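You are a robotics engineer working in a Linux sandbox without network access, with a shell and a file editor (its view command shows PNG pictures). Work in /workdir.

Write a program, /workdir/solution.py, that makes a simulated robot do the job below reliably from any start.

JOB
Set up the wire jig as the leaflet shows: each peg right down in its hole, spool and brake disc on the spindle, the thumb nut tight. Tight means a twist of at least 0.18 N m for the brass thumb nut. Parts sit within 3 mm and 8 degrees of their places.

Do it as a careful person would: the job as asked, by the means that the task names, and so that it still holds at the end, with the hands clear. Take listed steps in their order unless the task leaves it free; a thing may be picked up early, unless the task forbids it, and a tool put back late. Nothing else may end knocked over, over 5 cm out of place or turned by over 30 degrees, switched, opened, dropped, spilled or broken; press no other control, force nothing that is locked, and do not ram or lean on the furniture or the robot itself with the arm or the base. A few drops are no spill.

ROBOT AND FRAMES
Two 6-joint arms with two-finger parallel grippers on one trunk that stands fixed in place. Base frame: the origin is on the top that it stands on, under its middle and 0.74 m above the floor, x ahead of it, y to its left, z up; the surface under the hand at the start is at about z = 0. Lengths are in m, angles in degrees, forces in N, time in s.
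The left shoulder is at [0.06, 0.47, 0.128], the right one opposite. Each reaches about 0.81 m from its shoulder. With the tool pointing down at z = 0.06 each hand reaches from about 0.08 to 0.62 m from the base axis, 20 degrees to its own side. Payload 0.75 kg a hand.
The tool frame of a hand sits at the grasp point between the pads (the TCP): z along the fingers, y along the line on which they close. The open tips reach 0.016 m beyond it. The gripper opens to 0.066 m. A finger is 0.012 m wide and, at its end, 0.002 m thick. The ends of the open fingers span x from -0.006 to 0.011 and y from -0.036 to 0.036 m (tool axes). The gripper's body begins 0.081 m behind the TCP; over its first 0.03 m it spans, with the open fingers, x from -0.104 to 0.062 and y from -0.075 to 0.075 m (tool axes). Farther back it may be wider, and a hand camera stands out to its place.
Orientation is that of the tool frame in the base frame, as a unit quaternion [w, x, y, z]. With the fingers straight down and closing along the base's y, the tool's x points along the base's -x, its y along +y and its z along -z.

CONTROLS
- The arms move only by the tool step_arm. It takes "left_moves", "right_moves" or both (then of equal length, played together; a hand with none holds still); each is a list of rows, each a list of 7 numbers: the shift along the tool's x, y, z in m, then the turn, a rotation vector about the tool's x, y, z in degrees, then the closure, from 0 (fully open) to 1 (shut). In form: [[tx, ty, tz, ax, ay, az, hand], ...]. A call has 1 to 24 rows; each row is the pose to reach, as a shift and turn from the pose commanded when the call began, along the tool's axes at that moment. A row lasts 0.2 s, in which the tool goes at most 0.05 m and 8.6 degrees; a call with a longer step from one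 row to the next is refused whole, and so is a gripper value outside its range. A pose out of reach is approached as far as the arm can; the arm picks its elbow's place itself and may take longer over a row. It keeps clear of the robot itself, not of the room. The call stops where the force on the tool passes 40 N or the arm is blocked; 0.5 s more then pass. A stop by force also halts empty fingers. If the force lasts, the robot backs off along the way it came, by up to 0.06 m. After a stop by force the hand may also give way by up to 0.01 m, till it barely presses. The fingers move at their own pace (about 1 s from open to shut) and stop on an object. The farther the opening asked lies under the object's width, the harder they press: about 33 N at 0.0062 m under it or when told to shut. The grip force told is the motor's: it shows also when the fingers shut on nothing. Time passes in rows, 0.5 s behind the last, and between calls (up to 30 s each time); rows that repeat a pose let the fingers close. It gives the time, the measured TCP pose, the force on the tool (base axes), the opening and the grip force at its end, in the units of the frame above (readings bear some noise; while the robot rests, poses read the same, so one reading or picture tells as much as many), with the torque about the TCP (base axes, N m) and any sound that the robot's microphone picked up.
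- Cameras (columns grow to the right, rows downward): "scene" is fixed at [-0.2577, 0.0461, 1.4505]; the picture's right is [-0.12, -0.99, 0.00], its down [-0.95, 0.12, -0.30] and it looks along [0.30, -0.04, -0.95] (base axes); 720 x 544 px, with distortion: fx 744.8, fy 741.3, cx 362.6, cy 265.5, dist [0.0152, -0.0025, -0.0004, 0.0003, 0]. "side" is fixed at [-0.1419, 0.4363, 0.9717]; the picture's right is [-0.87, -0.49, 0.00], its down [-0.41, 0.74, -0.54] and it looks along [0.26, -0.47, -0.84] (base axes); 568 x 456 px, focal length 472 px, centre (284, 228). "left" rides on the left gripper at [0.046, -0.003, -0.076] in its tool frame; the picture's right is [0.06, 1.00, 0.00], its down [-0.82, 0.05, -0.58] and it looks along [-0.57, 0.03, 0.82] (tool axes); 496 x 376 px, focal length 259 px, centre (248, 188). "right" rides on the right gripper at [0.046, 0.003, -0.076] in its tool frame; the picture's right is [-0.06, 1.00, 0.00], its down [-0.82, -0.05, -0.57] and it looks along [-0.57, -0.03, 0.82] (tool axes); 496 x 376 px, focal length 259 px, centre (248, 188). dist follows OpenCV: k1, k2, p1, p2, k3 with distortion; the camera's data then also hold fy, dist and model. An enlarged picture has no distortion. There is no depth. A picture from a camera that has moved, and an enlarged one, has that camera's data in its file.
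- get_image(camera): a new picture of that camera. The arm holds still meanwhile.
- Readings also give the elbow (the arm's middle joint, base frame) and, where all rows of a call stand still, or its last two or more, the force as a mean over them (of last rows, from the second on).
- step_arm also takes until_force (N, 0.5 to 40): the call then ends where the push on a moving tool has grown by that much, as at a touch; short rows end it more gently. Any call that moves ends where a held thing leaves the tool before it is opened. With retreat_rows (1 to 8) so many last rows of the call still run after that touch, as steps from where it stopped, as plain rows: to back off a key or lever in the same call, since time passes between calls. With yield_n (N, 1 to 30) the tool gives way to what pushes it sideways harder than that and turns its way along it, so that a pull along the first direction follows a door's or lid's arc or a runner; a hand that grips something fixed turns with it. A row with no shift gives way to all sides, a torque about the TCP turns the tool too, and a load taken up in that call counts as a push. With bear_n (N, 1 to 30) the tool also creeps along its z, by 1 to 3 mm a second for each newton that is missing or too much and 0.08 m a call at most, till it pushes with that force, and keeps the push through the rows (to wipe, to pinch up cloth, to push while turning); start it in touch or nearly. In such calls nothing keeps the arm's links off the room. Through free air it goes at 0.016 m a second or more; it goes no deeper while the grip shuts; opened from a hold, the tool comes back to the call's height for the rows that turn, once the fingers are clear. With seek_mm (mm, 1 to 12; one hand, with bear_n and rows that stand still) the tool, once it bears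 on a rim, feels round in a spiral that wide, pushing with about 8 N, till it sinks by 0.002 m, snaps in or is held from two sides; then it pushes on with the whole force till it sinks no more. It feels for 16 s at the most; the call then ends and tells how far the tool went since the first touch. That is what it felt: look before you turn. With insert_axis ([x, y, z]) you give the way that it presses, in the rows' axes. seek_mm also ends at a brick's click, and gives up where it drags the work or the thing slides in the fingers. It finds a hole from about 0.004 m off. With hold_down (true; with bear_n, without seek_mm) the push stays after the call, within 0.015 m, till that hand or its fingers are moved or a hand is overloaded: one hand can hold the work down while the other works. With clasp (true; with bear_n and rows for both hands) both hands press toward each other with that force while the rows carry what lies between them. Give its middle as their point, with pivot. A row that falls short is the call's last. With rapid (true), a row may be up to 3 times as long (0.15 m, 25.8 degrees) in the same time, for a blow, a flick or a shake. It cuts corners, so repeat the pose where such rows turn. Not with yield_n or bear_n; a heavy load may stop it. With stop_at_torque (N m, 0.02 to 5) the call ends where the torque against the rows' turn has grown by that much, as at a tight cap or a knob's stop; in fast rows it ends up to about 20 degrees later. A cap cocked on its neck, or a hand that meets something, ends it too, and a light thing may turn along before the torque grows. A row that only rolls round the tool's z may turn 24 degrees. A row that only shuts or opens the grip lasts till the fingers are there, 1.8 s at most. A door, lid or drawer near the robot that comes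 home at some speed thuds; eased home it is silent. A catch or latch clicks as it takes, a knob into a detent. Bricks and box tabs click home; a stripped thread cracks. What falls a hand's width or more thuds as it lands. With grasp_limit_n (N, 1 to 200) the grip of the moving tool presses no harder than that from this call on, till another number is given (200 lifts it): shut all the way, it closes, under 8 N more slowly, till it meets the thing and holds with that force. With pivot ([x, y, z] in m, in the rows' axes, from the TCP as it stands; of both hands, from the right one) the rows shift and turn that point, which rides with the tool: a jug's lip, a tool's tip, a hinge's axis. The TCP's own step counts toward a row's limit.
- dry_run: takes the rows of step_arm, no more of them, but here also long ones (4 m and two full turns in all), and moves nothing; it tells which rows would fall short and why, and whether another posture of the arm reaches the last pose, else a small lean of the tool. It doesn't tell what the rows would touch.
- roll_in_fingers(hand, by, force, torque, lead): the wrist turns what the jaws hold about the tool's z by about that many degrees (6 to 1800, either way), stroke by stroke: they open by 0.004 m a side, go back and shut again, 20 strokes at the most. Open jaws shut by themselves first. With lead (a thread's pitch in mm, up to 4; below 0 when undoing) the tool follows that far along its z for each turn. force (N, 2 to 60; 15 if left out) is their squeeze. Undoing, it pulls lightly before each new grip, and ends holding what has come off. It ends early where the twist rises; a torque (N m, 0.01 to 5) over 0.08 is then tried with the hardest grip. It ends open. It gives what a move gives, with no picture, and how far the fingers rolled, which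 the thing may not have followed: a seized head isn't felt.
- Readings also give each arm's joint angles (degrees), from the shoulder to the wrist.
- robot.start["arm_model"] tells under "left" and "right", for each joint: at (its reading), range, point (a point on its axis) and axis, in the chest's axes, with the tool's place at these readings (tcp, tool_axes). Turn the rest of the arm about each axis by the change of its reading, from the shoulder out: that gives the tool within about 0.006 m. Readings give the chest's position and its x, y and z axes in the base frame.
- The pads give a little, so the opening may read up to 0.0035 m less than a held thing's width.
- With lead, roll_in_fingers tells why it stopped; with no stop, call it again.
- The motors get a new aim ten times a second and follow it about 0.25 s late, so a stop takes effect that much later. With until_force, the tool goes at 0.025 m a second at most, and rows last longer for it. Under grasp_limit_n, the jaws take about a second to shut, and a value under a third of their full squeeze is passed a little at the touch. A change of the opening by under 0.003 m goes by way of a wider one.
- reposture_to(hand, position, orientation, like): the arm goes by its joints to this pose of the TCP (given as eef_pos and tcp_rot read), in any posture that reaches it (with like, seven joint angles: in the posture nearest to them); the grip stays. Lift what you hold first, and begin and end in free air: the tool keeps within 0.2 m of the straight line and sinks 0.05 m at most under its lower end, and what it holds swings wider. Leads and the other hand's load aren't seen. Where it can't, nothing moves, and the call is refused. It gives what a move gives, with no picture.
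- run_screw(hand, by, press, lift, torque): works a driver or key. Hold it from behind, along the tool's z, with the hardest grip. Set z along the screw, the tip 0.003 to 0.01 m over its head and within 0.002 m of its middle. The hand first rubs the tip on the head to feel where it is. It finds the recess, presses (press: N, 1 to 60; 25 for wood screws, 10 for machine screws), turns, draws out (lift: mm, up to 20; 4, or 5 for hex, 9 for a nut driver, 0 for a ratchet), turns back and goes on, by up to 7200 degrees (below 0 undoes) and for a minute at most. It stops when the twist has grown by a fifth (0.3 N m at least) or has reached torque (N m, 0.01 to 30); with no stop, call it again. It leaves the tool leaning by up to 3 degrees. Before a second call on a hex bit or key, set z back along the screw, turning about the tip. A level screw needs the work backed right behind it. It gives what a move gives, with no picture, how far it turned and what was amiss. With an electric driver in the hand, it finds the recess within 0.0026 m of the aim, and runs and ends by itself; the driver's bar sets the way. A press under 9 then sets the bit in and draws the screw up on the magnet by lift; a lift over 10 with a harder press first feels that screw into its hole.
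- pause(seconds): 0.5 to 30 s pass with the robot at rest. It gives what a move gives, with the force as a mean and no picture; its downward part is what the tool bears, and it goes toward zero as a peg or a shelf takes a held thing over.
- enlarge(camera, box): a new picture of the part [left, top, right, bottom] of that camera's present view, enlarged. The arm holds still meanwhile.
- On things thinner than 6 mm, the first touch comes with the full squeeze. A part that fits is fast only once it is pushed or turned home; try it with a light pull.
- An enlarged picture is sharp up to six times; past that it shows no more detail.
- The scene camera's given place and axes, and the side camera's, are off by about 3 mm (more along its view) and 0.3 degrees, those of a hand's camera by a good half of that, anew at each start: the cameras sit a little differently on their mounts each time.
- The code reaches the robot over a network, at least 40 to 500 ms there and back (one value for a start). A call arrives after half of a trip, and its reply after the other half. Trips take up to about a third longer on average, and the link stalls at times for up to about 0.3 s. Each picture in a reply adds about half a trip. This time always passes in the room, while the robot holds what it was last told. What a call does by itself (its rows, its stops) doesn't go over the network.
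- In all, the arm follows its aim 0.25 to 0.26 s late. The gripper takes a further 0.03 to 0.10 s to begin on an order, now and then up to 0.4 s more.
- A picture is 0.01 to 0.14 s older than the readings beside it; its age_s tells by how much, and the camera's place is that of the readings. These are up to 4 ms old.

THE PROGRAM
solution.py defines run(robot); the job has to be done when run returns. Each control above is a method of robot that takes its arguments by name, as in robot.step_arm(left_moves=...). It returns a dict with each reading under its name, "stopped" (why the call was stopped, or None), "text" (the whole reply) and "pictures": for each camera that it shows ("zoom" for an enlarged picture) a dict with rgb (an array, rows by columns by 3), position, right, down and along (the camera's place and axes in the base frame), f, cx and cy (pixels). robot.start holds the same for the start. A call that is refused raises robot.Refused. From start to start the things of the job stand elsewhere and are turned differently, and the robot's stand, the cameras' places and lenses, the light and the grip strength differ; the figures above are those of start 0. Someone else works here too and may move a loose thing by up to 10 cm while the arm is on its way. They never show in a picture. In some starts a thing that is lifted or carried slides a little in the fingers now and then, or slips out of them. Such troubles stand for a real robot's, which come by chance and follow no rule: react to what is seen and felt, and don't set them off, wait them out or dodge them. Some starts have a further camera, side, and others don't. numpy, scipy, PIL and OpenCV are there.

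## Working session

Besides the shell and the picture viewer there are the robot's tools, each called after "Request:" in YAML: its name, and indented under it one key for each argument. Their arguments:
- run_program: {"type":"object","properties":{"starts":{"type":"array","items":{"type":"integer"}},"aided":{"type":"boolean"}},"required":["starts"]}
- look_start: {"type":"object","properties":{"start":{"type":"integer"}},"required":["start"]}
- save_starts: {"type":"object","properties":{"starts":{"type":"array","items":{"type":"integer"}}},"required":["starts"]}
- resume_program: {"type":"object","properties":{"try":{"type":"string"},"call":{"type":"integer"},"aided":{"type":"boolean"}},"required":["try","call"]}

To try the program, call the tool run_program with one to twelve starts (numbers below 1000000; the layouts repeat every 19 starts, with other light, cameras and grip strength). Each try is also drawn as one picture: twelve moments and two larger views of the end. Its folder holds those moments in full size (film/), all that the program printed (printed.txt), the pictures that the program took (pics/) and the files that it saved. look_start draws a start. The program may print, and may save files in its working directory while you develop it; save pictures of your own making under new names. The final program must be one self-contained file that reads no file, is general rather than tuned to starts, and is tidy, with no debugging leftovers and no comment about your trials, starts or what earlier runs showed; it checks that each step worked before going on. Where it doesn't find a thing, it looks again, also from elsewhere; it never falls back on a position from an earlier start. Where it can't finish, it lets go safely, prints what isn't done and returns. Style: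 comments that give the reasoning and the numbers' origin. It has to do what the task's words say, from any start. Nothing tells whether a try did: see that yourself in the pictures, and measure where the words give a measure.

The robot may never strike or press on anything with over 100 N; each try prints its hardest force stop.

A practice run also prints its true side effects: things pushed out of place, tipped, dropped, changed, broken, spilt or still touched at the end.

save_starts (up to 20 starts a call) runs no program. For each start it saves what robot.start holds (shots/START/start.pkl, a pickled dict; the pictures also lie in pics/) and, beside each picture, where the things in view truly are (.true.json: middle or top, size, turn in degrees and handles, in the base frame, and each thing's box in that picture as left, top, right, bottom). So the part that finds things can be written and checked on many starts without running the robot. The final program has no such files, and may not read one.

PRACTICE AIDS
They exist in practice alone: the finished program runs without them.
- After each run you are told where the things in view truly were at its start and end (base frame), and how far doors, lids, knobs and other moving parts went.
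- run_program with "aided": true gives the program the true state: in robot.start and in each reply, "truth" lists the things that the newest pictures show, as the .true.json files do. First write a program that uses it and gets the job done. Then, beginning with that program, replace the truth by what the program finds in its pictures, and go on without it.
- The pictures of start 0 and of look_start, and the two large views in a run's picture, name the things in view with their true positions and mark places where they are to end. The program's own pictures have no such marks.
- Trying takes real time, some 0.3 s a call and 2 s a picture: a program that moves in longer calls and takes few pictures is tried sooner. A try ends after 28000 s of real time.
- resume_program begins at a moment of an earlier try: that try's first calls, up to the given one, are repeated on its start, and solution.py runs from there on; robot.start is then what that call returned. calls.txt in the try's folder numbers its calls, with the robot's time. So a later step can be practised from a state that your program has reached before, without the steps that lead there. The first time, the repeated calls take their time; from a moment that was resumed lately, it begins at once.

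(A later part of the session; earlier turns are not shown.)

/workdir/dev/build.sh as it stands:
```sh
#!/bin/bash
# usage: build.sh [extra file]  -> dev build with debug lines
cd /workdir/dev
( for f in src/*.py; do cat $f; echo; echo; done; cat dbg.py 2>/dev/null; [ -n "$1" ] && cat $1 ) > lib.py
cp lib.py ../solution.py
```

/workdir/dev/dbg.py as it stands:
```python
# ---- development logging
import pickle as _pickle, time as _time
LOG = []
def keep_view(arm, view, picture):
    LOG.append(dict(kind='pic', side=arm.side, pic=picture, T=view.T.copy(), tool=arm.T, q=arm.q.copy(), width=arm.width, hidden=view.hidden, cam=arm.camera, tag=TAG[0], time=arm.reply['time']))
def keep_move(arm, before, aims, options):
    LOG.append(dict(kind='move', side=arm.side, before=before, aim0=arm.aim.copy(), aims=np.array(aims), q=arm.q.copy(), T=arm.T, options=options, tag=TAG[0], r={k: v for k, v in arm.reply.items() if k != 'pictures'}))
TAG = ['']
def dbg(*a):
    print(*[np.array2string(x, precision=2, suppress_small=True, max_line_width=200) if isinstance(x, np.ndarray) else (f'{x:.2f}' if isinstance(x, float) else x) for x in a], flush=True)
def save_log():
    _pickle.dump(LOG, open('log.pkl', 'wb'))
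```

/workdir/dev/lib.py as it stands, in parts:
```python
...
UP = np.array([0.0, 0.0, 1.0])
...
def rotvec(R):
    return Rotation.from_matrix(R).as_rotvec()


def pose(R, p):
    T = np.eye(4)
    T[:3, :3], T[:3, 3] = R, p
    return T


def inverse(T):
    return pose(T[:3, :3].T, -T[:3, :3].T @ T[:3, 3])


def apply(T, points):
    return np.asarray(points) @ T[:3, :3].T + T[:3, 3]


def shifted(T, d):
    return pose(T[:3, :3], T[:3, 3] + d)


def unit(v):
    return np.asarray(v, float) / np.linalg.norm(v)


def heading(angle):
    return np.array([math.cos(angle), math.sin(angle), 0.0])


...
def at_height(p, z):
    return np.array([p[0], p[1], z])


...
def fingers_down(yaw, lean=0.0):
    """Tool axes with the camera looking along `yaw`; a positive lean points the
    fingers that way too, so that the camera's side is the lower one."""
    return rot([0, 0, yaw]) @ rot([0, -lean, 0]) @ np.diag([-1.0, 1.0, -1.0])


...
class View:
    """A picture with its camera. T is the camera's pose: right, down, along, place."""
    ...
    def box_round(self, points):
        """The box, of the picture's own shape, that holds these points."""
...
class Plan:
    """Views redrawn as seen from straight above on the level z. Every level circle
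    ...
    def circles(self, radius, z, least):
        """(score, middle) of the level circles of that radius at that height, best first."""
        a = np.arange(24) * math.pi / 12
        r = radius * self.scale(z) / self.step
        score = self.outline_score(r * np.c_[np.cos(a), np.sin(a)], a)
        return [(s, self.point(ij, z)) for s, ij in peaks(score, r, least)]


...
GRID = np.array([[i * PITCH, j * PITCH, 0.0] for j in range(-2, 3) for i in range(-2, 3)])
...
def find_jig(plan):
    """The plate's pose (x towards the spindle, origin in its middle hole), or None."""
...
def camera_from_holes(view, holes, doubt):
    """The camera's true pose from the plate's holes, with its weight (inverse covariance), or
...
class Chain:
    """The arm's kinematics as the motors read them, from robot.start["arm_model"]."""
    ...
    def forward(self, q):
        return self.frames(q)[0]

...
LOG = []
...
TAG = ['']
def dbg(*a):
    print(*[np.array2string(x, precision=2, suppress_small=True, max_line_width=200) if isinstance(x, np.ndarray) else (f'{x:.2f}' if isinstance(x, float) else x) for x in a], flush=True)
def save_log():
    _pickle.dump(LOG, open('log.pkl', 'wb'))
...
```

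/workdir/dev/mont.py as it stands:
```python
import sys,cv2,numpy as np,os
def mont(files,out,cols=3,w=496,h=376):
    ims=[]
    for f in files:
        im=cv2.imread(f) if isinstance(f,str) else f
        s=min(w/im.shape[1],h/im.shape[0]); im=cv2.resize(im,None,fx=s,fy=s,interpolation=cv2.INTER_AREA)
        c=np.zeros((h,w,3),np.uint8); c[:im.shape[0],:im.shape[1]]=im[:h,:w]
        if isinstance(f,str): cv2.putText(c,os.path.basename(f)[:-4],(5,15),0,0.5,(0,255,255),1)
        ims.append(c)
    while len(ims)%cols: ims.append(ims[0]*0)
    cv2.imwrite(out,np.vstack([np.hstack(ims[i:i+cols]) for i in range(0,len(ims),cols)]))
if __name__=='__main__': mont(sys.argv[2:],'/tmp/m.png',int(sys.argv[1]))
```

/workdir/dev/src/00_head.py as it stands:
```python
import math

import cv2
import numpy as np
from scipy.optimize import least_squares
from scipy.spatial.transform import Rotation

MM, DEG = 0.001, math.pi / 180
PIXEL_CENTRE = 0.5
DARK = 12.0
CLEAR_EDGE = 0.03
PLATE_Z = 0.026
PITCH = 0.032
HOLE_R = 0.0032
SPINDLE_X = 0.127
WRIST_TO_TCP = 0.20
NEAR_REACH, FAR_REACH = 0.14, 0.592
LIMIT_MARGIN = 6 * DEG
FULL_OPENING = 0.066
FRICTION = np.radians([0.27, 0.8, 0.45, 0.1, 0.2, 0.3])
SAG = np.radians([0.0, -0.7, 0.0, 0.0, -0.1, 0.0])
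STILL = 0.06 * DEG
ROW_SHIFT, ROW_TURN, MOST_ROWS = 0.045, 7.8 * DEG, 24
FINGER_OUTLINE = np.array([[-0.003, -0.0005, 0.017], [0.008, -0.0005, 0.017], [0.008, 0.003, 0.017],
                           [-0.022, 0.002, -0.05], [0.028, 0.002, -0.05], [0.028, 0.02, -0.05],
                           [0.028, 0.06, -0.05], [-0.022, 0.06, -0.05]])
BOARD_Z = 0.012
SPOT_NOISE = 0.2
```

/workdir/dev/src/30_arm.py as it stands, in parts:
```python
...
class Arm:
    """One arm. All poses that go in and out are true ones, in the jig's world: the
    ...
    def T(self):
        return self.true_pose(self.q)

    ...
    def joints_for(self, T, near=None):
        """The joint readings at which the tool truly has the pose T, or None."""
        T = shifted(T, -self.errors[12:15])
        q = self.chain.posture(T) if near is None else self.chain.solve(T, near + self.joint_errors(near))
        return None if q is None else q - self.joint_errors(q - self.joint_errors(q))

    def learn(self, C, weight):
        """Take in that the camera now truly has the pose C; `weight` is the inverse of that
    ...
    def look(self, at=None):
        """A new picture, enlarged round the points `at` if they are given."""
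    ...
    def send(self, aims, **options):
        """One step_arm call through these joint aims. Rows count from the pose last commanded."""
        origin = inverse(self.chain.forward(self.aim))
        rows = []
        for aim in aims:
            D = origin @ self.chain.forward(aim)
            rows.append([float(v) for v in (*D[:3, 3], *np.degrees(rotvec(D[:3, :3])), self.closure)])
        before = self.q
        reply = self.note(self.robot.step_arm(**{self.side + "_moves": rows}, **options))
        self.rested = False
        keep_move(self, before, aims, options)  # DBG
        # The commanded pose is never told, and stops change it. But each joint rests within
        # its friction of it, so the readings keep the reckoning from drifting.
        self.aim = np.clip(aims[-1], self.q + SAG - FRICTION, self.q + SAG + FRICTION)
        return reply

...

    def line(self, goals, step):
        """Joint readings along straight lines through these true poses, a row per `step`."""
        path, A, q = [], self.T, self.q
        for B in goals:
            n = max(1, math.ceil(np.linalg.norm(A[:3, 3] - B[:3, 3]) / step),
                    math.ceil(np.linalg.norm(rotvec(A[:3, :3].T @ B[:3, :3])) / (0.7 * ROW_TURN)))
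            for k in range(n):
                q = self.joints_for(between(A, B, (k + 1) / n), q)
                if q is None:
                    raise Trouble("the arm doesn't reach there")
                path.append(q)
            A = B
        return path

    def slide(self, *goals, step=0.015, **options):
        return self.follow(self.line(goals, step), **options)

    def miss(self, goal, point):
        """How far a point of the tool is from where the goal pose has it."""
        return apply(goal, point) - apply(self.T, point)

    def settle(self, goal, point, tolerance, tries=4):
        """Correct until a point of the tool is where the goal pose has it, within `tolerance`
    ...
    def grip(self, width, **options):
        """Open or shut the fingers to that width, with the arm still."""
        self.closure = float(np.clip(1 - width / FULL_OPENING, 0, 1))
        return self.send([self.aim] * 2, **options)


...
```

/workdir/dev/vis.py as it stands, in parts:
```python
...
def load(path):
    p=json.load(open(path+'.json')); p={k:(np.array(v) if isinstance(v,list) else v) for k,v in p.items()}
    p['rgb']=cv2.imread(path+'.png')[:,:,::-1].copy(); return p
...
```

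```bash
cd /workdir && cat > dev/a9.py <<'E'
import pickle,sys,numpy as np
sys.path.insert(0,'dev'); from lib import *
np.set_printoptions(precision=1,suppress=True,linewidth=220,formatter={'float':lambda x:'%5.1f'%x})
L=pickle.load(open(sys.argv[1],'rb')); S=pickle.load(open('shots/0/start.pkl','rb')); ch=Chain(S,'left')
d=np.degrees; q0=L[0]['aims'][-1]; T0=ch.forward(q0)
rad=unit(at_height(T0[:3,3]-ch.shoulder,0)); B=np.array([rad,np.cross(UP,rad),UP])
for e in L[int(sys.argv[2]):int(sys.argv[3])]:
    r=e['r']; A=ch.forward(e['aims'][-1]); told=np.array(r['left_joint angles'])[ch.used]
    print(e['tag'].ljust(7),'%.1f'%r['time'],'cmd',B@(A-T0)[:3,3]*1e3,'err',B@(r['left_eef_pos']-A[:3,3])*1e3,'F',B@r['left_contact_force'],'M*10',B@r['left_ft_torque']*10,'told-aim*10',10*(told-d(e['aims'][-1])))
E
python3 dev/a9.py runs/007_start0/log.pkl 0 66
```

```text
go      4.7 cmd [  0.0   0.0   0.0] err [ -3.4   5.2  -4.2] F [-12.0  -0.5  -1.3] M*10 [  0.7   1.2   0.8] told-aim*10 [ -4.1   0.9   7.3  -4.0   1.4   0.5]
still1  5.5 cmd [  0.0   0.0   0.0] err [ -3.0   5.2  -4.2] F [-11.5  -0.8  -1.3] M*10 [  0.4   0.8   0.9] told-aim*10 [ -4.1   0.9   7.3  -4.0   1.4   0.5]
still1  6.4 cmd [  0.0   0.0   0.0] err [ -3.0   5.2  -4.1] F [-10.7  -0.3  -1.3] M*10 [  0.5   1.0   0.8] told-aim*10 [ -4.1   0.9   6.3  -4.0   1.4   0.5]
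still1  7.3 cmd [  0.0   0.0   0.0] err [ -2.8   5.2  -3.9] F [-10.0   0.5  -2.1] M*10 [  0.5   0.9   0.6] told-aim*10 [ -4.1   0.9   6.3  -4.0   1.4   0.5]
still1  8.2 cmd [  0.0   0.0   0.0] err [ -2.7   5.2  -3.8] F [ -9.1  -0.2  -2.2] M*10 [  0.5   0.7   0.5] told-aim*10 [ -4.1   0.9   6.3  -4.0   1.4   0.5]
still1  9.1 cmd [  0.0   0.0   0.0] err [ -2.6   5.2  -3.8] F [ -9.8  -1.0  -0.9] M*10 [  0.4   0.6   0.7] told-aim*10 [ -4.1   0.9   5.3  -4.0   1.4   0.5]
still1  10.0 cmd [  0.0   0.0   0.0] err [ -2.5   5.1  -3.8] F [ -9.4  -0.2  -0.8] M*10 [  0.5   0.4   0.6] told-aim*10 [ -4.1   0.9   5.3  -4.0   1.4   0.5]
still1  10.8 cmd [  0.0   0.0   0.0] err [ -2.6   5.3  -3.8] F [ -9.2  -0.9  -1.6] M*10 [  0.5   1.0   0.9] told-aim*10 [ -4.1   1.9   5.3  -4.0   1.4   0.5]
still1  11.7 cmd [  0.0   0.0   0.0] err [ -2.5   5.2  -3.8] F [ -8.2  -0.1  -0.4] M*10 [  0.4   0.8   0.5] told-aim*10 [ -4.1   1.9   5.3  -4.0   1.4   0.5]
still1  12.6 cmd [  0.0   0.0   0.0] err [ -2.4   5.2  -3.8] F [ -8.1   0.3  -0.6] M*10 [  0.2   0.7   0.7] told-aim*10 [ -4.1   1.9   4.3  -4.0   1.4   0.5]
still1  13.5 cmd [  0.0   0.0   0.0] err [ -2.3   5.2  -3.8] F [ -7.5   0.0  -1.0] M*10 [  0.7   0.4   1.0] told-aim*10 [ -4.1   1.9   4.3  -4.0   1.4   0.5]
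still1  14.4 cmd [  0.0   0.0   0.0] err [ -2.3   5.2  -3.8] F [ -6.5   0.4  -0.4] M*10 [  0.7   0.4   1.0] told-aim*10 [ -4.1   1.9   4.3  -4.0   0.4   0.5]
still1  15.3 cmd [  0.0   0.0   0.0] err [ -2.2   5.1  -3.8] F [ -6.3   0.3  -0.4] M*10 [  0.5   1.0   0.7] told-aim*10 [ -4.1   1.9   4.3  -4.0   0.4   0.5]
still1  16.2 cmd [  0.0   0.0   0.0] err [ -2.1   5.1  -3.8] F [ -6.5   0.4  -0.5] M*10 [  0.7   0.4   0.6] told-aim*10 [ -4.1   1.9   4.3  -4.0   0.4   0.5]
still1  17.1 cmd [  0.0   0.0   0.0] err [ -1.8   5.0  -3.7] F [ -6.6  -0.5   0.1] M*10 [  0.4   0.7   0.7] told-aim*10 [ -4.1   1.9   4.3  -4.0   0.4   0.5]
still10 19.8 cmd [  0.0   0.0   0.0] err [ -1.6   5.0  -3.7] F [ -5.1  -0.8  -0.3] M*10 [  0.4   0.3   0.7] told-aim*10 [ -4.1   2.9   3.3  -4.0   0.4   0.5]
still10 22.4 cmd [  0.0   0.0   0.0] err [ -1.5   4.9  -3.7] F [ -4.9  -0.4   0.0] M*10 [  0.6   0.2   1.3] told-aim*10 [ -4.1   2.9   3.3  -4.0   0.4   0.5]
still10 25.1 cmd [  0.0   0.0   0.0] err [ -1.4   4.9  -3.8] F [ -4.5   0.6   0.6] M*10 [ -0.1   0.4   0.5] told-aim*10 [ -4.1   2.9   3.3  -4.0   0.4   0.5]
j0      26.1 cmd [ -0.0  -2.1   0.0] err [ -1.4   4.8  -4.1] F [-12.3   1.2  -1.8] M*10 [ -0.3  -0.7  -0.4] told-aim*10 [ -3.6   3.9   2.3  -4.0   1.4   0.5]
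j0      27.0 cmd [ -0.0  -4.3   0.0] err [ -1.4   5.0  -4.1] F [ -7.0   1.4   0.1] M*10 [  0.7   0.7   0.2] told-aim*10 [ -3.1   3.9   1.3  -7.0   2.4   0.5]
j0      27.8 cmd [ -0.0  -6.4   0.0] err [ -0.9   4.3  -3.8] F [ -4.8   1.2   0.5] M*10 [  0.7   0.4  -1.1] told-aim*10 [ -2.6   3.9   1.3  -7.0   1.4   0.5]
j0      28.7 cmd [ -0.1  -8.6   0.0] err [ -1.6   3.5  -3.8] F [-11.5   0.8  -2.1] M*10 [  0.2  -1.0   0.0] told-aim*10 [ -2.1   3.9   1.3  -7.0   3.4   0.5]
j0      29.6 cmd [ -0.0  -6.4   0.0] err [ -1.4   1.3  -3.8] F [ -3.4  -0.0  -0.2] M*10 [  0.6   0.7  -0.3] told-aim*10 [  1.4   3.9   1.3  -6.0   1.4   0.5]
j0      30.5 cmd [ -0.0  -4.3   0.0] err [ -1.2  -0.9  -3.9] F [ -1.1  -0.4   0.8] M*10 [  0.7   1.2   0.8] told-aim*10 [  2.9   3.9   1.3  -6.0   1.4   0.5]
j0      31.4 cmd [ -0.0  -2.1   0.0] err [ -2.0  -1.0  -4.0] F [ -7.8  -0.8  -0.2] M*10 [ -0.4  -0.4   0.0] told-aim*10 [  3.4   3.9   1.3  -6.0   4.4   0.5]
j0      32.3 cmd [  0.0   0.0   0.0] err [ -1.6   0.3  -4.0] F [ -0.2  -0.8   0.8] M*10 [  0.7   1.0   0.4] told-aim*10 [  1.9   3.9   1.3  -5.0   3.4   0.5]
j0      33.2 cmd [ -0.0   2.1   0.0] err [ -1.0   0.2  -4.0] F [  1.9  -0.9   1.6] M*10 [  0.7   0.8  -0.2] told-aim*10 [  1.4   3.9   1.3  -5.0   1.4   0.5]
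j0      34.1 cmd [ -0.0   4.3   0.0] err [ -0.9  -0.7  -3.9] F [ -0.0  -0.8   1.2] M*10 [  0.8   0.9   0.6] told-aim*10 [  2.9   3.9   1.3  -4.0   1.4   0.5]
j0      35.0 cmd [ -0.0   6.4   0.0] err [ -1.4  -1.4  -2.2] F [-12.2  -0.9  -2.3] M*10 [ -0.2  -0.6  -0.4] told-aim*10 [  3.4   3.9  -2.7  -4.0   7.4   0.5]
j0      35.9 cmd [ -0.1   8.6   0.0] err [ -1.1  -2.0  -2.1] F [ -6.2  -1.0  -0.1] M*10 [ -0.2   0.7   0.2] told-aim*10 [  3.9   3.9  -2.7  -4.0   6.4   0.5]
j0      36.7 cmd [ -0.0   6.4   0.0] err [ -1.1   0.1  -2.2] F [ -6.2  -0.0  -0.5] M*10 [ -0.2   1.0  -0.2] told-aim*10 [  1.4   4.9  -3.7  -4.0   6.4   0.5]
j0      37.6 cmd [ -0.0   4.3   0.0] err [ -0.9   2.2  -2.2] F [ -3.8   0.2   0.8] M*10 [ -0.2   0.8  -0.5] told-aim*10 [ -1.1   4.9  -3.7  -4.0   6.4   0.5]
j0      38.5 cmd [ -0.0   2.1   0.0] err [ -0.3   4.4  -2.2] F [ -7.0   0.1  -0.2] M*10 [ -0.4  -0.6   0.3] told-aim*10 [ -3.6   4.9  -3.7  -4.0   5.4   0.5]
j0      39.4 cmd [  0.0   0.0   0.0] err [ -0.8   4.2  -2.8] F [-11.3  -0.1  -2.5] M*10 [  0.2  -0.9  -0.1] told-aim*10 [ -3.1   5.9  -3.7  -4.0   7.4   0.5]
j1      40.3 cmd [ -0.1  -0.0  -4.3] err [  1.0   4.0   1.2] F [ -0.3  -0.0   2.5] M*10 [  0.1   0.9   0.0] told-aim*10 [ -3.1   0.9  -3.7  -4.0   2.4   0.5]
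j1      41.2 cmd [ -0.2  -0.0  -8.6] err [  0.4   3.3   1.2] F [ -1.8   0.1   1.3] M*10 [  0.3  -0.5   0.0] told-aim*10 [ -1.1  -0.1  -0.7  -7.0   0.4   0.5]
j1      42.1 cmd [ -0.4  -0.0 -12.8] err [  0.5   2.5   1.9] F [  1.1  -0.3   3.5] M*10 [  0.8   0.7   0.3] told-aim*10 [ -1.1  -2.1   0.3  -5.0  -0.6   0.5]
j1      43.0 cmd [ -0.6  -0.0 -17.1] err [ -0.5   2.4  -0.2] F [ -2.7  -0.2   2.6] M*10 [  0.1   0.8  -0.2] told-aim*10 [ -1.1  -0.1   0.3  -4.0   1.4   0.5]
j1      43.9 cmd [ -0.4  -0.0 -12.8] err [ -1.1   2.4  -4.5] F [ -5.0   0.9  -0.5] M*10 [ -0.4  -0.8  -0.9] told-aim*10 [ -1.1   4.9   0.3  -4.0   2.4   0.5]
j1      44.8 cmd [ -0.2  -0.0  -8.6] err [ -0.6   2.8  -8.6] F [  6.2   0.0   1.0] M*10 [  0.0   1.1  -0.6] told-aim*10 [ -1.1  10.9   0.3  -6.0   0.4   0.5]
j1      45.7 cmd [ -0.1  -0.0  -4.3] err [ -0.8   2.8 -12.8] F [  3.4   0.5  -2.9] M*10 [ -0.1  -0.8  -1.3] told-aim*10 [ -1.1  14.9   0.3  -6.0   1.4   0.5]
j1      46.6 cmd [  0.0   0.0   0.0] err [ -1.4   2.6 -15.7] F [  5.9  -0.1  -3.1] M*10 [  0.3   0.1  -0.9] told-aim*10 [ -1.1  18.9   0.3  -6.0   3.4   0.5]
j1      47.5 cmd [  0.1   0.0   4.3] err [ -0.3   2.5 -12.8] F [ 10.8   1.2  -0.2] M*10 [ -0.6   0.8  -0.7] told-aim*10 [ -1.1  14.9  -0.7  -6.0   0.4   1.5]
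j1      48.4 cmd [  0.1   0.0   8.6] err [ -0.9   2.5 -13.6] F [  7.8   0.5  -0.6] M*10 [  0.7  -0.0  -0.5] told-aim*10 [ -1.1  15.9  -0.7  -6.0   2.4   1.5]
j1      49.3 cmd [  0.0   0.0  12.8] err [ -1.9   2.3 -16.2] F [  0.5  -0.7  -4.2] M*10 [  0.6  -1.0  -0.7] told-aim*10 [ -0.1  18.9  -0.7  -5.0   5.4   1.5]
j1      50.2 cmd [ -0.0  -0.0  17.1] err [ -1.5   2.2 -16.6] F [  1.0   1.3  -4.7] M*10 [ -0.7  -0.9  -1.0] told-aim*10 [ -0.1  20.9  -1.7  -6.0   6.4   1.5]
j1      51.0 cmd [  0.0   0.0  12.8] err [  0.3   2.3 -11.9] F [ 10.5  -0.1  -0.3] M*10 [ -0.7   0.8  -0.7] told-aim*10 [ -0.1  15.9  -2.7  -6.0   1.4   1.5]
j1      51.9 cmd [  0.1   0.0   8.6] err [ -0.6   2.3  -7.7] F [ -3.6   0.2  -1.2] M*10 [  0.7  -0.2  -0.2] told-aim*10 [ -0.1   9.9  -1.7  -5.0   4.4   1.5]
j1      52.8 cmd [  0.1   0.0   4.3] err [  0.0   2.0  -3.2] F [ -3.9  -0.2  -0.4] M*10 [  0.4  -0.8   0.1] told-aim*10 [ -0.1   4.9  -1.7  -4.0   2.4   1.5]
j1      53.7 cmd [  0.0   0.0   0.0] err [  0.2   1.9   1.0] F [ -1.5   0.5   1.6] M*10 [ -0.2   0.8   0.1] told-aim*10 [ -0.1  -0.1  -2.7  -4.0   2.4   1.5]
j2      54.6 cmd [ -1.5  -0.0  -1.8] err [  1.1   2.2   1.5] F [  2.0   0.0   3.2] M*10 [ -0.6   0.8   0.3] told-aim*10 [ -0.1   0.9  -3.2  -5.0   0.4   1.5]
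j2      55.5 cmd [ -3.0  -0.0  -3.6] err [  1.1   2.1   1.9] F [ -1.5  -0.2   2.2] M*10 [ -0.1  -0.7  -0.1] told-aim*10 [ -0.1   1.9  -6.7  -5.0   5.4   1.5]
j2      56.4 cmd [ -4.5  -0.0  -5.4] err [  1.5   2.1   1.1] F [  2.2  -0.0   3.1] M*10 [ -0.3   0.9   0.2] told-aim*10 [ -0.1   1.9  -5.2  -5.0   2.4   1.5]
j2      57.4 cmd [ -6.1  -0.0  -7.2] err [  0.4   2.3  -0.9] F [ -1.9   1.0   1.0] M*10 [  0.2   0.9  -0.1] told-aim*10 [ -0.1   4.9  -5.7  -5.0   6.4   1.5]
j2      58.2 cmd [ -4.5  -0.0  -5.4] err [ -1.4   2.3  -2.8] F [-11.2   0.5  -1.2] M*10 [ -0.3  -0.7   0.0] told-aim*10 [ -0.1   4.9  -2.2  -5.0   6.4   1.5]
j2      59.1 cmd [ -3.0  -0.0  -3.6] err [ -2.1   2.9  -4.4] F [ -8.9   0.3  -2.0] M*10 [ -0.8  -0.8  -0.1] told-aim*10 [ -0.1   4.9   0.3  -7.0   5.4   1.5]
j2      60.0 cmd [ -1.5  -0.0  -1.8] err [ -1.3   2.7  -5.3] F [  0.0  -0.5   0.4] M*10 [ -0.4  -0.1  -0.5] told-aim*10 [ -0.1   4.9   2.8  -7.0   1.4   1.5]
j2      60.9 cmd [  0.0   0.0   0.0] err [ -2.1   2.9  -4.8] F [-11.1   0.8  -1.9] M*10 [ -0.2  -1.2  -0.1] told-aim*10 [ -0.1   4.9   1.3  -7.0   4.4   1.5]
j2      61.8 cmd [  1.5   0.0   1.8] err [ -2.2   1.8  -5.0] F [-10.8   0.4  -2.6] M*10 [  0.8  -1.2   0.1] told-aim*10 [ -0.1   4.9   1.8  -4.0   4.4   1.5]
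j2      62.6 cmd [  3.0   0.0   3.6] err [ -1.8   2.3  -5.6] F [ -4.8   0.3  -0.9] M*10 [ -0.4   1.2  -0.8] told-aim*10 [ -0.1   4.9   3.3  -6.0   1.4   1.5]
j2      63.5 cmd [  4.4   0.0   5.5] err [ -1.9   2.4  -4.7] F [-10.7   0.1  -2.2] M*10 [ -0.3  -1.1  -0.5] told-aim*10 [ -0.1   4.9   0.8  -6.0   5.4   1.5]
j2      64.4 cmd [  5.9   0.0   7.3] err [ -1.5   2.4  -5.8] F [ -3.1   0.7  -0.8] M*10 [ -0.0   0.6  -0.9] told-aim*10 [ -0.1   4.9   3.3  -6.0   1.4   1.5]
j2      65.3 cmd [  4.4   0.0   5.5] err [ -1.3   2.3  -3.9] F [ -9.1  -0.1  -1.1] M*10 [  0.2  -1.0  -0.7] told-aim*10 [ -0.1   4.9  -1.2  -6.0   4.4   1.5]
j2      66.2 cmd [  3.0   0.0   3.6] err [  1.4   2.1  -2.2] F [  2.9  -0.5   2.9] M*10 [ -0.2   1.2  -0.8] told-aim*10 [ -0.1   4.9  -4.7  -6.0   1.4   1.5]
j2      67.0 cmd [  1.5   0.0   1.8] err [  2.5   2.6  -0.6] F [  4.2   0.2   2.4] M*10 [ -0.8  -0.7  -0.4] told-aim*10 [ -0.1   4.9  -8.2  -7.0   2.4   1.5]
j2      67.9 cmd [  0.0   0.0   0.0] err [  1.6   2.0  -1.1] F [  5.0   0.3   2.1] M*10 [  0.5   0.8  -0.4] told-aim*10 [ -0.1   5.9  -6.7  -6.0   3.4   1.5]
```

```bash
cd /workdir
python3 - <<'E'
import re
s=open('/workdir/dev/src/30_arm.py').read()
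old=s[s.index("        # The commanded pose is never told"):s.index("    def line(self")]
new='''        self.aim = np.array(aims[-1])
        if reply["stopped"]:
            self.aim = np.clip(self.aim, self.q + SAG - FRICTION, self.q + SAG + FRICTION)
        return reply

    def follow(self, path, free=True, **options):
        """Move through these joint readings. A joint moves only once its aim leads it by its
        friction, so each aim is put that far ahead, in the way that the joint has to go."""
        aims, aim, q = [], self.aim.copy(), self.q.copy()
        way, run = np.zeros(6), np.zeros(6)
        for goal in path:
            moving = np.abs(goal - q) > STILL
            new = np.where(moving, np.sign(goal - q), way)
            run = np.where(new == way, run, 0) + np.where(moving, np.abs(goal - q), 0)
            way, q = new, np.where(moving, goal, q)
            ahead = q + SAG + way * FRICTION
            A, B = self.chain.forward(aim), self.chain.forward(ahead)
            n = max(1, math.ceil(np.linalg.norm(A[:3, 3] - B[:3, 3]) / ROW_SHIFT),
                    math.ceil(np.linalg.norm(rotvec(A[:3, :3].T @ B[:3, :3])) / ROW_TURN))
            aims += [aim + (ahead - aim) * (k + 1) / n for k in range(n)]
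            aim = ahead
        for k in range(0, len(aims), MOST_ROWS):
            reply = self.send(aims[k:k + MOST_ROWS], **options)
            if reply["stopped"]:
                return reply["stopped"]
        if free:
            # The commanded pose is never told; a joint's miss shows how far the reckoning is off.
            self.aim = self.aim + ADAPT * (self.q - q)
        return None

'''
s=s.replace(old,new)
open('/workdir/dev/src/30_arm.py','w').write(s)
E
echo "ADAPT = 0.4" >> dev/src/00_head.py
sed -i 's/^FRICTION = .*/FRICTION = np.radians([0.27, 0.85, 0.45, 0.2, 0.2, 0.2])/' dev/src/00_head.py
cat > dev/x.py <<'E'
def extra(r):
    return ' | '.join(l for l in r['text'].split('\n') if not l.startswith(('left_','right_','chest','time','left joints','right joints')))
def swing(arm,T):
    q=arm.joints_for(T); A=arm.T
    n=int(max(2,np.linalg.norm(A[:3,3]-T[:3,3])/0.03,np.abs(q-arm.q).max()/(6*DEG)))+1
    return arm.follow([arm.q+(q-arm.q)*(k+1)/n for k in range(n)])
def prelude(robot,side='left'):
    L=Arm(robot,side)
    v=View(robot.start['pictures']['scene'])
    z=View(robot.enlarge(camera='scene',box=v.box_round([[.05,.13,0],[.3,-.2,0],[.05,-.2,0],[.3,.13,0]]))['pictures']['zoom'])
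    jig=find_jig(Plan([z],(0,-.25),(.4,.2),0.02,0.001)); dbg(jig[:3,3]*1e3,jig[:3,0]*100)
    holes=apply(jig,GRID); c=jig[:3,3]; d=c-L.chain.shoulder; az=math.atan2(d[1],d[0])
    swing(L,pose(fingers_down(az),at_height(c-0.2*heading(az),0.22)))
    for k,(yaw,lean,back,zz) in enumerate([(0,-10,0,.17),(50,0,0,.10),(-50,15,0,.10),(0,20,.07,.11),(0,-10,-.03,.09)]):
        swing(L,pose(fingers_down(az+yaw*DEG,lean*DEG),at_height(c-back*heading(az),zz)))
        v=L.look(); C,W,n=camera_from_holes(v,holes,0.025 if k==0 else 0.006); L.learn(C,W)
    return L,jig,holes
def pick(L,p,r,lean):
    d=p-L.chain.shoulder; R=fingers_down(math.atan2(d[1],d[0]),lean*DEG); g=np.array([.0025,0,.0])
    G=pose(R,p-[0,0,0.008]-R@[.0025,0,.007]); L.closure=1-(2*r+.016)/.066
    TAG[0]='find'; swing(L,shifted(G,[0,0,.055])); v=L.look()
    P=Plan([v],p[:2]-.035,p[:2]+.035,.039,.0005); s,p2=P.circles(r,.039,.3)[0]
    G=pose(R,p2-[0,0,0.008]-R@[.0025,0,.007]); TAG[0]='down'
    L.slide(shifted(G,[0,0,.02])); dbg('miss',L.miss(shifted(G,[0,0,.02]),g)*1e3)
    L.slide(G,step=.007); dbg('miss',L.miss(G,g)*1e3); L.settle(G,g,.001); dbg('miss',L.miss(G,g)*1e3)
    L.grip(0); dbg('width',L.width*1e3,L.miss(G,g)*1e3)
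    tip=apply(inverse(L.T),p2-[0,0,.029]); tip[1]=0; axis=L.T[:3,:3].T@UP; axis[1]=0
    TAG[0]='lift'; G=L.T
    L.slide(shifted(G,[0,0,.016]),step=.004); L.slide(shifted(G,[0,0,.06]))
    return tip,axis
E
cat > dev/e6.py <<'E'
def run(robot):
  try:
    truth=robot.start['truth']; L,jig,holes=prelude(robot); r=.006
    t=[t for t in truth if 'white' in t['name']][1]
    tip,axis=pick(L,at_height(t['centre'],.039),r,0)
    hole=holes[11]; d=hole-L.chain.shoulder; R=fingers_down(math.atan2(d[1],d[0]),-math.atan2(axis[0],-axis[2])); dbg('tip',tip*1e3)
    H=pose(R,hole-R@tip); swing(L,shifted(H,[0,0,.05])); L.slide(shifted(H,[0,0,.015]))
    TAG[0]='hover'; v=L.look(); C,W,n=camera_from_holes(v,holes,0.003); dbg('cal',n,(C-v.T)[:3,3]*1e3); L.learn(C,W)
    box=lambda: apply(L.T,[tip+axis*a+[b*(r+.004),e*(r+.004),0] for a in(-.005,.031) for b in(-1,1) for e in (-1,1)])
    L.look(at=box())
    rng=np.random.default_rng(1); bias=np.zeros(3)
    for k in range(40):
        TAG[0]='poke'; G=shifted(H,-bias)
        L.slide(shifted(G,[0,0,.007]),step=.005); up=-L.miss(H,tip)
        L.slide(shifted(G,[0,0,-.004]),step=.003,free=False); m=-L.miss(H,tip); dbg('poke',k,up*1e3,m*1e3,L.reply['left_contact_force'])
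        bias[:2]+=0.25*m[:2]
        if k%10==0: L.look(at=box())
  finally: save_log()
E
cat dev/x.py dev/e6.py > /tmp/e.py; dev/build.sh /tmp/e.py
```

```text
(no output)
```

Request:
run_program:
  starts: [0]
  aided: true

```text
start 0: the program ran to its end; ended at 161 s after 120 calls; force stops 0; side effects: jig white1 is still touched; picture: runs/008_start0/film.png
truly, at the start (base frame, m): large black peg middle [0.145, 0.293, 0.025], turned -115.0 degrees; large black peg middle [0.149, 0.181, 0.025], turned -115.0 degrees; medium red peg middle [0.078, 0.268, 0.025], turned -115.0 degrees; medium red peg middle [0.19, 0.272, 0.025], turned -115.0 degrees; medium red peg middle [0.103, 0.202, 0.025], turned -115.0 degrees; small white peg middle [0.099, 0.314, 0.025], turned -115.0 degrees; small white peg middle [0.169, 0.227, 0.025], turned -115.0 degrees; small white peg middle [0.058, 0.223, 0.025], turned -115.0 degrees; small white peg middle [0.124, 0.248, 0.025], turned -115.0 degrees; jig wire spool middle [0.017, -0.218, 0.013], turned -88.0 degrees; brake disc middle [0.195, -0.263, 0.005], turned 74.0 degrees; brass thumb nut middle [0.122, -0.251, 0.007], turned 94.0 degrees; brass wire spool middle [0.48, -0.545, 0.013], turned -90.0 degrees; copper wire spool middle [0.51, -0.465, 0.013], turned -90.0 degrees; peg block middle [0.124, 0.248, 0.011], turned -115.0 degrees; leaflet middle [0.463, -0.013, 0.133], turned -89.0 degrees
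truly, at the end (base frame, m): large black peg middle [0.145, 0.293, 0.025], turned -115.0 degrees; large black peg middle [0.148, 0.181, 0.025], turned -115.0 degrees; medium red peg middle [0.078, 0.268, 0.025], turned -115.0 degrees; medium red peg middle [0.19, 0.272, 0.025], turned -115.0 degrees; medium red peg middle [0.103, 0.202, 0.025], turned -115.0 degrees; small white peg middle [0.099, 0.314, 0.025], turned -115.0 degrees; small white peg middle [0.175, 0.014, 0.04], turned -120.0 degrees; small white peg middle [0.058, 0.223, 0.025], turned -115.0 degrees; small white peg middle [0.124, 0.247, 0.025], turned -115.0 degrees; jig wire spool middle [0.017, -0.218, 0.013], turned -88.0 degrees; brake disc middle [0.195, -0.263, 0.005], turned 74.0 degrees; brass thumb nut middle [0.122, -0.251, 0.007], turned 94.0 degrees; brass wire spool middle [0.48, -0.545, 0.013], turned -90.0 degrees; copper wire spool middle [0.51, -0.465, 0.013], turned -90.0 degrees; peg block middle [0.124, 0.247, 0.011], turned -115.0 degrees; leaflet middle [0.463, -0.013, 0.133], turned -89.0 degrees
6.97] [ 0.21 -1.74 -0.22] [-0.1, -3.9, 11.3]
poke 2 [-0.06  2.17  7.43] [-0.54  0.12 -7.29] [1.7, -1.5, 3.4]
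poke 3 [-0.55  0.99  7.71] [-0.13 -0.31 -1.16] [-0.4, 1.3, 8.3]
poke 4 [-0.17  1.11  8.47] [-0.68  0.11 -6.06] [-0.3, -0.9, 4.7]
poke 5 [-0.25  0.73  4.74] [-0.07  0.29 -5.33] [0.3, -1.4, 3.0]
poke 6 [ 0.31 -1.13  7.7 ] [-0.11 -1.52 -0.46] [1.3, -3.7, 12.8]
poke 7 [-0.2   1.09  6.  ] [-0.03  0.35 -5.07] [-0.1, -1.2, 2.9]
poke 8 [-0.17  0.27  6.73] [ 0.34 -0.46 -0.86] [-0.6, -0.4, 10.6]
poke 9 [-0.09  1.52  6.77] [-0.19  0.74 -4.03] [0.1, -1.9, 2.9]
poke 10 [-0.41  1.86  6.98] [-0.34  0.26 -6.46] [0.4, 1.5, 2.8]
poke 11 [ 0.22 -0.43  7.13] [-0.14 -0.58 -0.73] [0.0, -2.9, 10.9]
poke 12 [0.16 1.14 6.4 ] [-0.28  0.32 -4.6 ] [-0.6, -0.4, 3.8]
poke 13 [-0.09  1.02  7.54] [-0.33  0.07 -4.99] [0.0, -0.9, 2.8]
poke 14 [-0.11 -0.7   8.14] [ 0.57 -1.72 -0.36] [0.3, -3.7, 13.0]
poke 15 [0.28 1.02 5.96] [-0.54  0.71 -4.16] [-1.0, -0.3, 3.2]
poke 16 [-0.41  1.26  8.07] [-0.2   0.48 -3.5 ] [0.3, -2.3, 5.0]
poke 17 [1.16 1.23 6.93] [-0.12  0.28 -3.92] [0.5, -1.3, 2.6]
poke 18 [1.41 1.36 6.56] [ 0.55 -0.68 -0.63] [0.5, -1.4, 11.9]
poke 19 [0.63 0.94 4.9 ] [ 1.56  0.89 -0.37] [1.1, -2.3, 11.8]
poke 20 [-0.08  1.84  8.21] [-0.1   0.04 -4.43] [1.5, -1.1, 3.3]
poke 21 [-0.17 -0.01  7.3 ] [-0.14 -0.2  -1.3 ] [0.8, -0.6, 9.5]
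poke 22 [-0.09  0.16  6.63] [-0.04 -1.5  -0.39] [-1.1, 5.3, 8.9]
poke 23 [-0.64  1.9   8.4 ] [-0.08  0.2  -5.16] [-1.0, -0.5, 3.8]
poke 24 [-0.1   1.03  7.73] [ 0.07 -0.19 -1.1 ] [-0.3, -0.6, 9.3]
poke 25 [ 0.61 -0.12  6.91] [-0.6   0.53 -5.3 ] [1.8, -1.8, 2.9]
poke 26 [-0.63  0.64  6.8 ] [-0.56  0.61 -4.96] [0.0, -0.8, 3.3]
poke 27 [-0.48  0.09  7.2 ] [-0.12  0.27 -4.89] [-0.9, -1.4, 4.1]
poke 28 [ 0.39 -0.19  7.74] [ 1.35 -1.01  0.7 ] [0.4, -2.0, 14.4]
poke 29 [-0.14  0.45  6.88] [-0.11  0.63 -5.2 ] [1.2, -2.5, 3.4]
poke 30 [-0.47  2.41  7.3 ] [ 0.31 -0.53  0.07] [-1.3, 2.8, 11.1]
poke 31 [0.46 0.43 6.43] [ 0.18 -0.09 -0.4 ] [0.5, -0.5, 11.0]
poke 32 [-0.18  1.4   6.5 ] [-0.03  0.54 -6.03] [0.0, -1.2, 2.6]
poke 33 [-0.09  0.07  6.03] [-0.01  0.33 -3.84] [-0.7, -1.2, 3.1]
poke 34 [0.44 1.48 7.43] [ 0.11 -0.14 -0.33] [1.4, -2.0, 13.7]
poke 35 [-0.02  1.23  7.8 ] [ 0.58 -0.42  0.13] [0.4, 0.6, 12.3]
poke 36 [-0.97  0.04  8.91] [ 0.02  0.48 -6.  ] [-0.2, -0.6, 3.1]
poke 37 [0.79 3.8  5.9 ] [0.4  2.31 0.5 ] [-0.4, 5.5, 11.4]
poke 38 [-0.77 -0.11  6.9 ] [ 0.02  0.08 -4.83] [0.8, 0.1, 3.8]
poke 39 [ 0.   -0.35  6.16] [-0.11 -2.31  0.7 ] [0.1, -2.5, 12.8]
```

```bash
cd /workdir && head -12 runs/008_start0/printed.txt; ls runs/008_start0/pics | tail -14; python3 dev/mont.py 3 $(ls runs/008_start0/pics/*.png | tail -6)
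```

```text
[181.41 -19.6   26.  ] [  -0.74 -100.      0.  ]
miss [ 0.11 -0.86  2.5 ]
miss [ 0.85 -1.51  1.51]
miss [-0.05 -0.08  0.61]
width 10.40 [-0.25  1.65  0.21]
tip [ 4.39  0.   27.78]
cal 7 [ 0.09 -0.07 -0.01]
poke 0 [ 1.16 -0.64  6.03] [ 0.26 -0.43 -1.06] [1.1, -1.5, 11.1]
poke 1 [ 0.43 -1.77  6.97] [ 0.21 -1.74 -0.22] [-0.1, -3.9, 11.3]
poke 2 [-0.06  2.17  7.43] [-0.54  0.12 -7.29] [1.7, -1.5, 3.4]
poke 3 [-0.55  0.99  7.71] [-0.13 -0.31 -1.16] [-0.4, 1.3, 8.3]
poke 4 [-0.17  1.11  8.47] [-0.68  0.11 -6.06] [-0.3, -0.9, 4.7]
025_left.json
025_left.png
038_left.json
038_left.png
039_zoom.json
039_zoom.png
044_zoom.json
044_zoom.png
071_zoom.json
071_zoom.png
098_zoom.json
098_zoom.png
124_zoom.json
124_zoom.png
```

View /tmp/m.png

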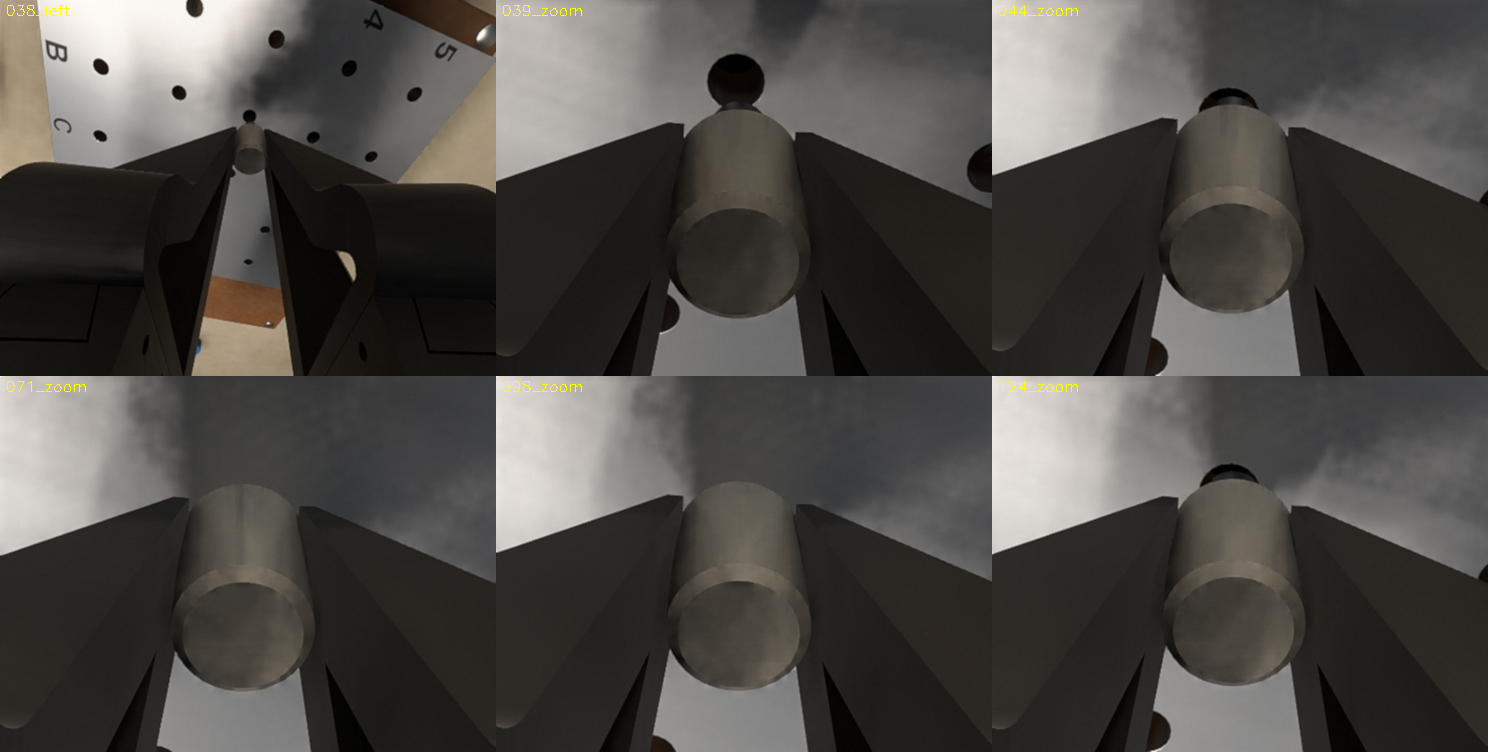

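```bash
cd /workdir
cat > dev/e7.py <<'E'
def run(robot):
  try:
    truth=robot.start['truth']; A,jig,holes=prelude(robot,'right'); dbg(A.errors[:6]/DEG,A.errors[6:9]*1e3,A.errors[12:15]*1e3)
    sp=apply(jig,[SPINDLE_X,0,0]); d=sp-A.chain.shoulder; az=math.atan2(d[1],d[0]); LOG.append(dict(kind='jig',jig=jig))
    cube=lambda p,r,h: [at_height(p,z)+[a*r,b*r,0] for z in (0,h) for a in(-1,1) for b in(-1,1)]
    for yaw,lean,back,z in [(0,0,.02,.11),(70,25,.03,.10),(-60,30,.03,.09)]:
        swing(A,pose(fingers_down(az+yaw*DEG,lean*DEG),at_height(sp-back*heading(az+yaw*DEG),z)))
        TAG[0]='spindle'; v=A.look(); f=camera_from_holes(v,holes,.004)
        if f: dbg('cal',f[2],(f[0]-v.T)[:3,3]*1e3); A.learn(*f[:2])
        A.look(at=cube(sp,.02,.085))
    for name,r,h in [('jig wire spool',.028,.026),('brake',.018,.01),('thumb',.014,.014)]:
        p=np.array([t for t in truth if name in t['name']][0]['centre'])+[.008,-.004,0]; d=p-A.chain.shoulder; az=math.atan2(d[1],d[0])
        for yaw,lean,back,z in [(0,0,.0,.07),(60,25,.02,.06)]:
            swing(A,shifted(A.T,[0,0,.04])); TAG[0]=name
            swing(A,pose(fingers_down(az+yaw*DEG,lean*DEG),at_height(p-back*heading(az+yaw*DEG),z)))
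            A.look(at=cube(p,r+.004,h))
  finally: save_log()
E
cat dev/x.py dev/e7.py > /tmp/e.py; dev/build.sh /tmp/e.py
```

```text
(no output)
```

Request:
run_program:
  starts: [0]
  aided: true

```text
start 0: the program ran to its end; ended at 88 s after 54 calls; force stops 0; side effects: none; picture: runs/009_start0/film.png
truly, at the start (base frame, m): large black peg middle [0.145, 0.293, 0.025], turned -115.0 degrees; large black peg middle [0.149, 0.181, 0.025], turned -115.0 degrees; medium red peg middle [0.078, 0.268, 0.025], turned -115.0 degrees; medium red peg middle [0.19, 0.272, 0.025], turned -115.0 degrees; medium red peg middle [0.103, 0.202, 0.025], turned -115.0 degrees; small white peg middle [0.099, 0.314, 0.025], turned -115.0 degrees; small white peg middle [0.169, 0.227, 0.025], turned -115.0 degrees; small white peg middle [0.058, 0.223, 0.025], turned -115.0 degrees; small white peg middle [0.124, 0.248, 0.025], turned -115.0 degrees; jig wire spool middle [0.017, -0.218, 0.013], turned -88.0 degrees; brake disc middle [0.195, -0.263, 0.005], turned 74.0 degrees; brass thumb nut middle [0.122, -0.251, 0.007], turned 94.0 degrees; brass wire spool middle [0.48, -0.545, 0.013], turned -90.0 degrees; copper wire spool middle [0.51, -0.465, 0.013], turned -90.0 degrees; peg block middle [0.124, 0.248, 0.011], turned -115.0 degrees; leaflet middle [0.463, -0.013, 0.133], turned -89.0 degrees
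truly, at the end (base frame, m): large black peg middle [0.145, 0.293, 0.025], turned -115.0 degrees; large black peg middle [0.149, 0.181, 0.025], turned -115.0 degrees; medium red peg middle [0.078, 0.268, 0.025], turned -115.0 degrees; medium red peg middle [0.19, 0.272, 0.025], turned -115.0 degrees; medium red peg middle [0.103, 0.202, 0.025], turned -115.0 degrees; small white peg middle [0.099, 0.314, 0.025], turned -115.0 degrees; small white peg middle [0.169, 0.227, 0.025], turned -115.0 degrees; small white peg middle [0.058, 0.223, 0.025], turned -115.0 degrees; small white peg middle [0.124, 0.248, 0.025], turned -115.0 degrees; jig wire spool middle [0.017, -0.218, 0.013], turned -88.0 degrees; brake disc middle [0.195, -0.263, 0.005], turned 74.0 degrees; brass thumb nut middle [0.122, -0.251, 0.007], turned 94.0 degrees; peg block middle [0.124, 0.248, 0.011], turned -115.0 degrees; leaflet middle [0.463, -0.013, 0.133], turned -89.0 degrees; copper wire spool middle [0.51, -0.465, 0.013], turned -90.0 degrees; brass wire spool middle [0.48, -0.545, 0.013], turned -90.0 degrees
[181.41 -19.6   26.  ] [  -0.74 -100.      0.  ]
[ 0.03  0.11 -0.29 -0.96  1.13 -2.2 ] [ 1.91  0.52 -1.39] [ 7.26 -3.81 -0.24]
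cal 18 [-0.17 -0.33 -0.22]
cal 9 [ 0.08  0.3  -0.56]
cal 7 [-0.4   0.59  0.6 ]
```

```bash
cd /workdir && python3 dev/mont.py 3 $(ls runs/009_start0/pics/*zoom.png | tail -9)
```

```text
(no output)
```

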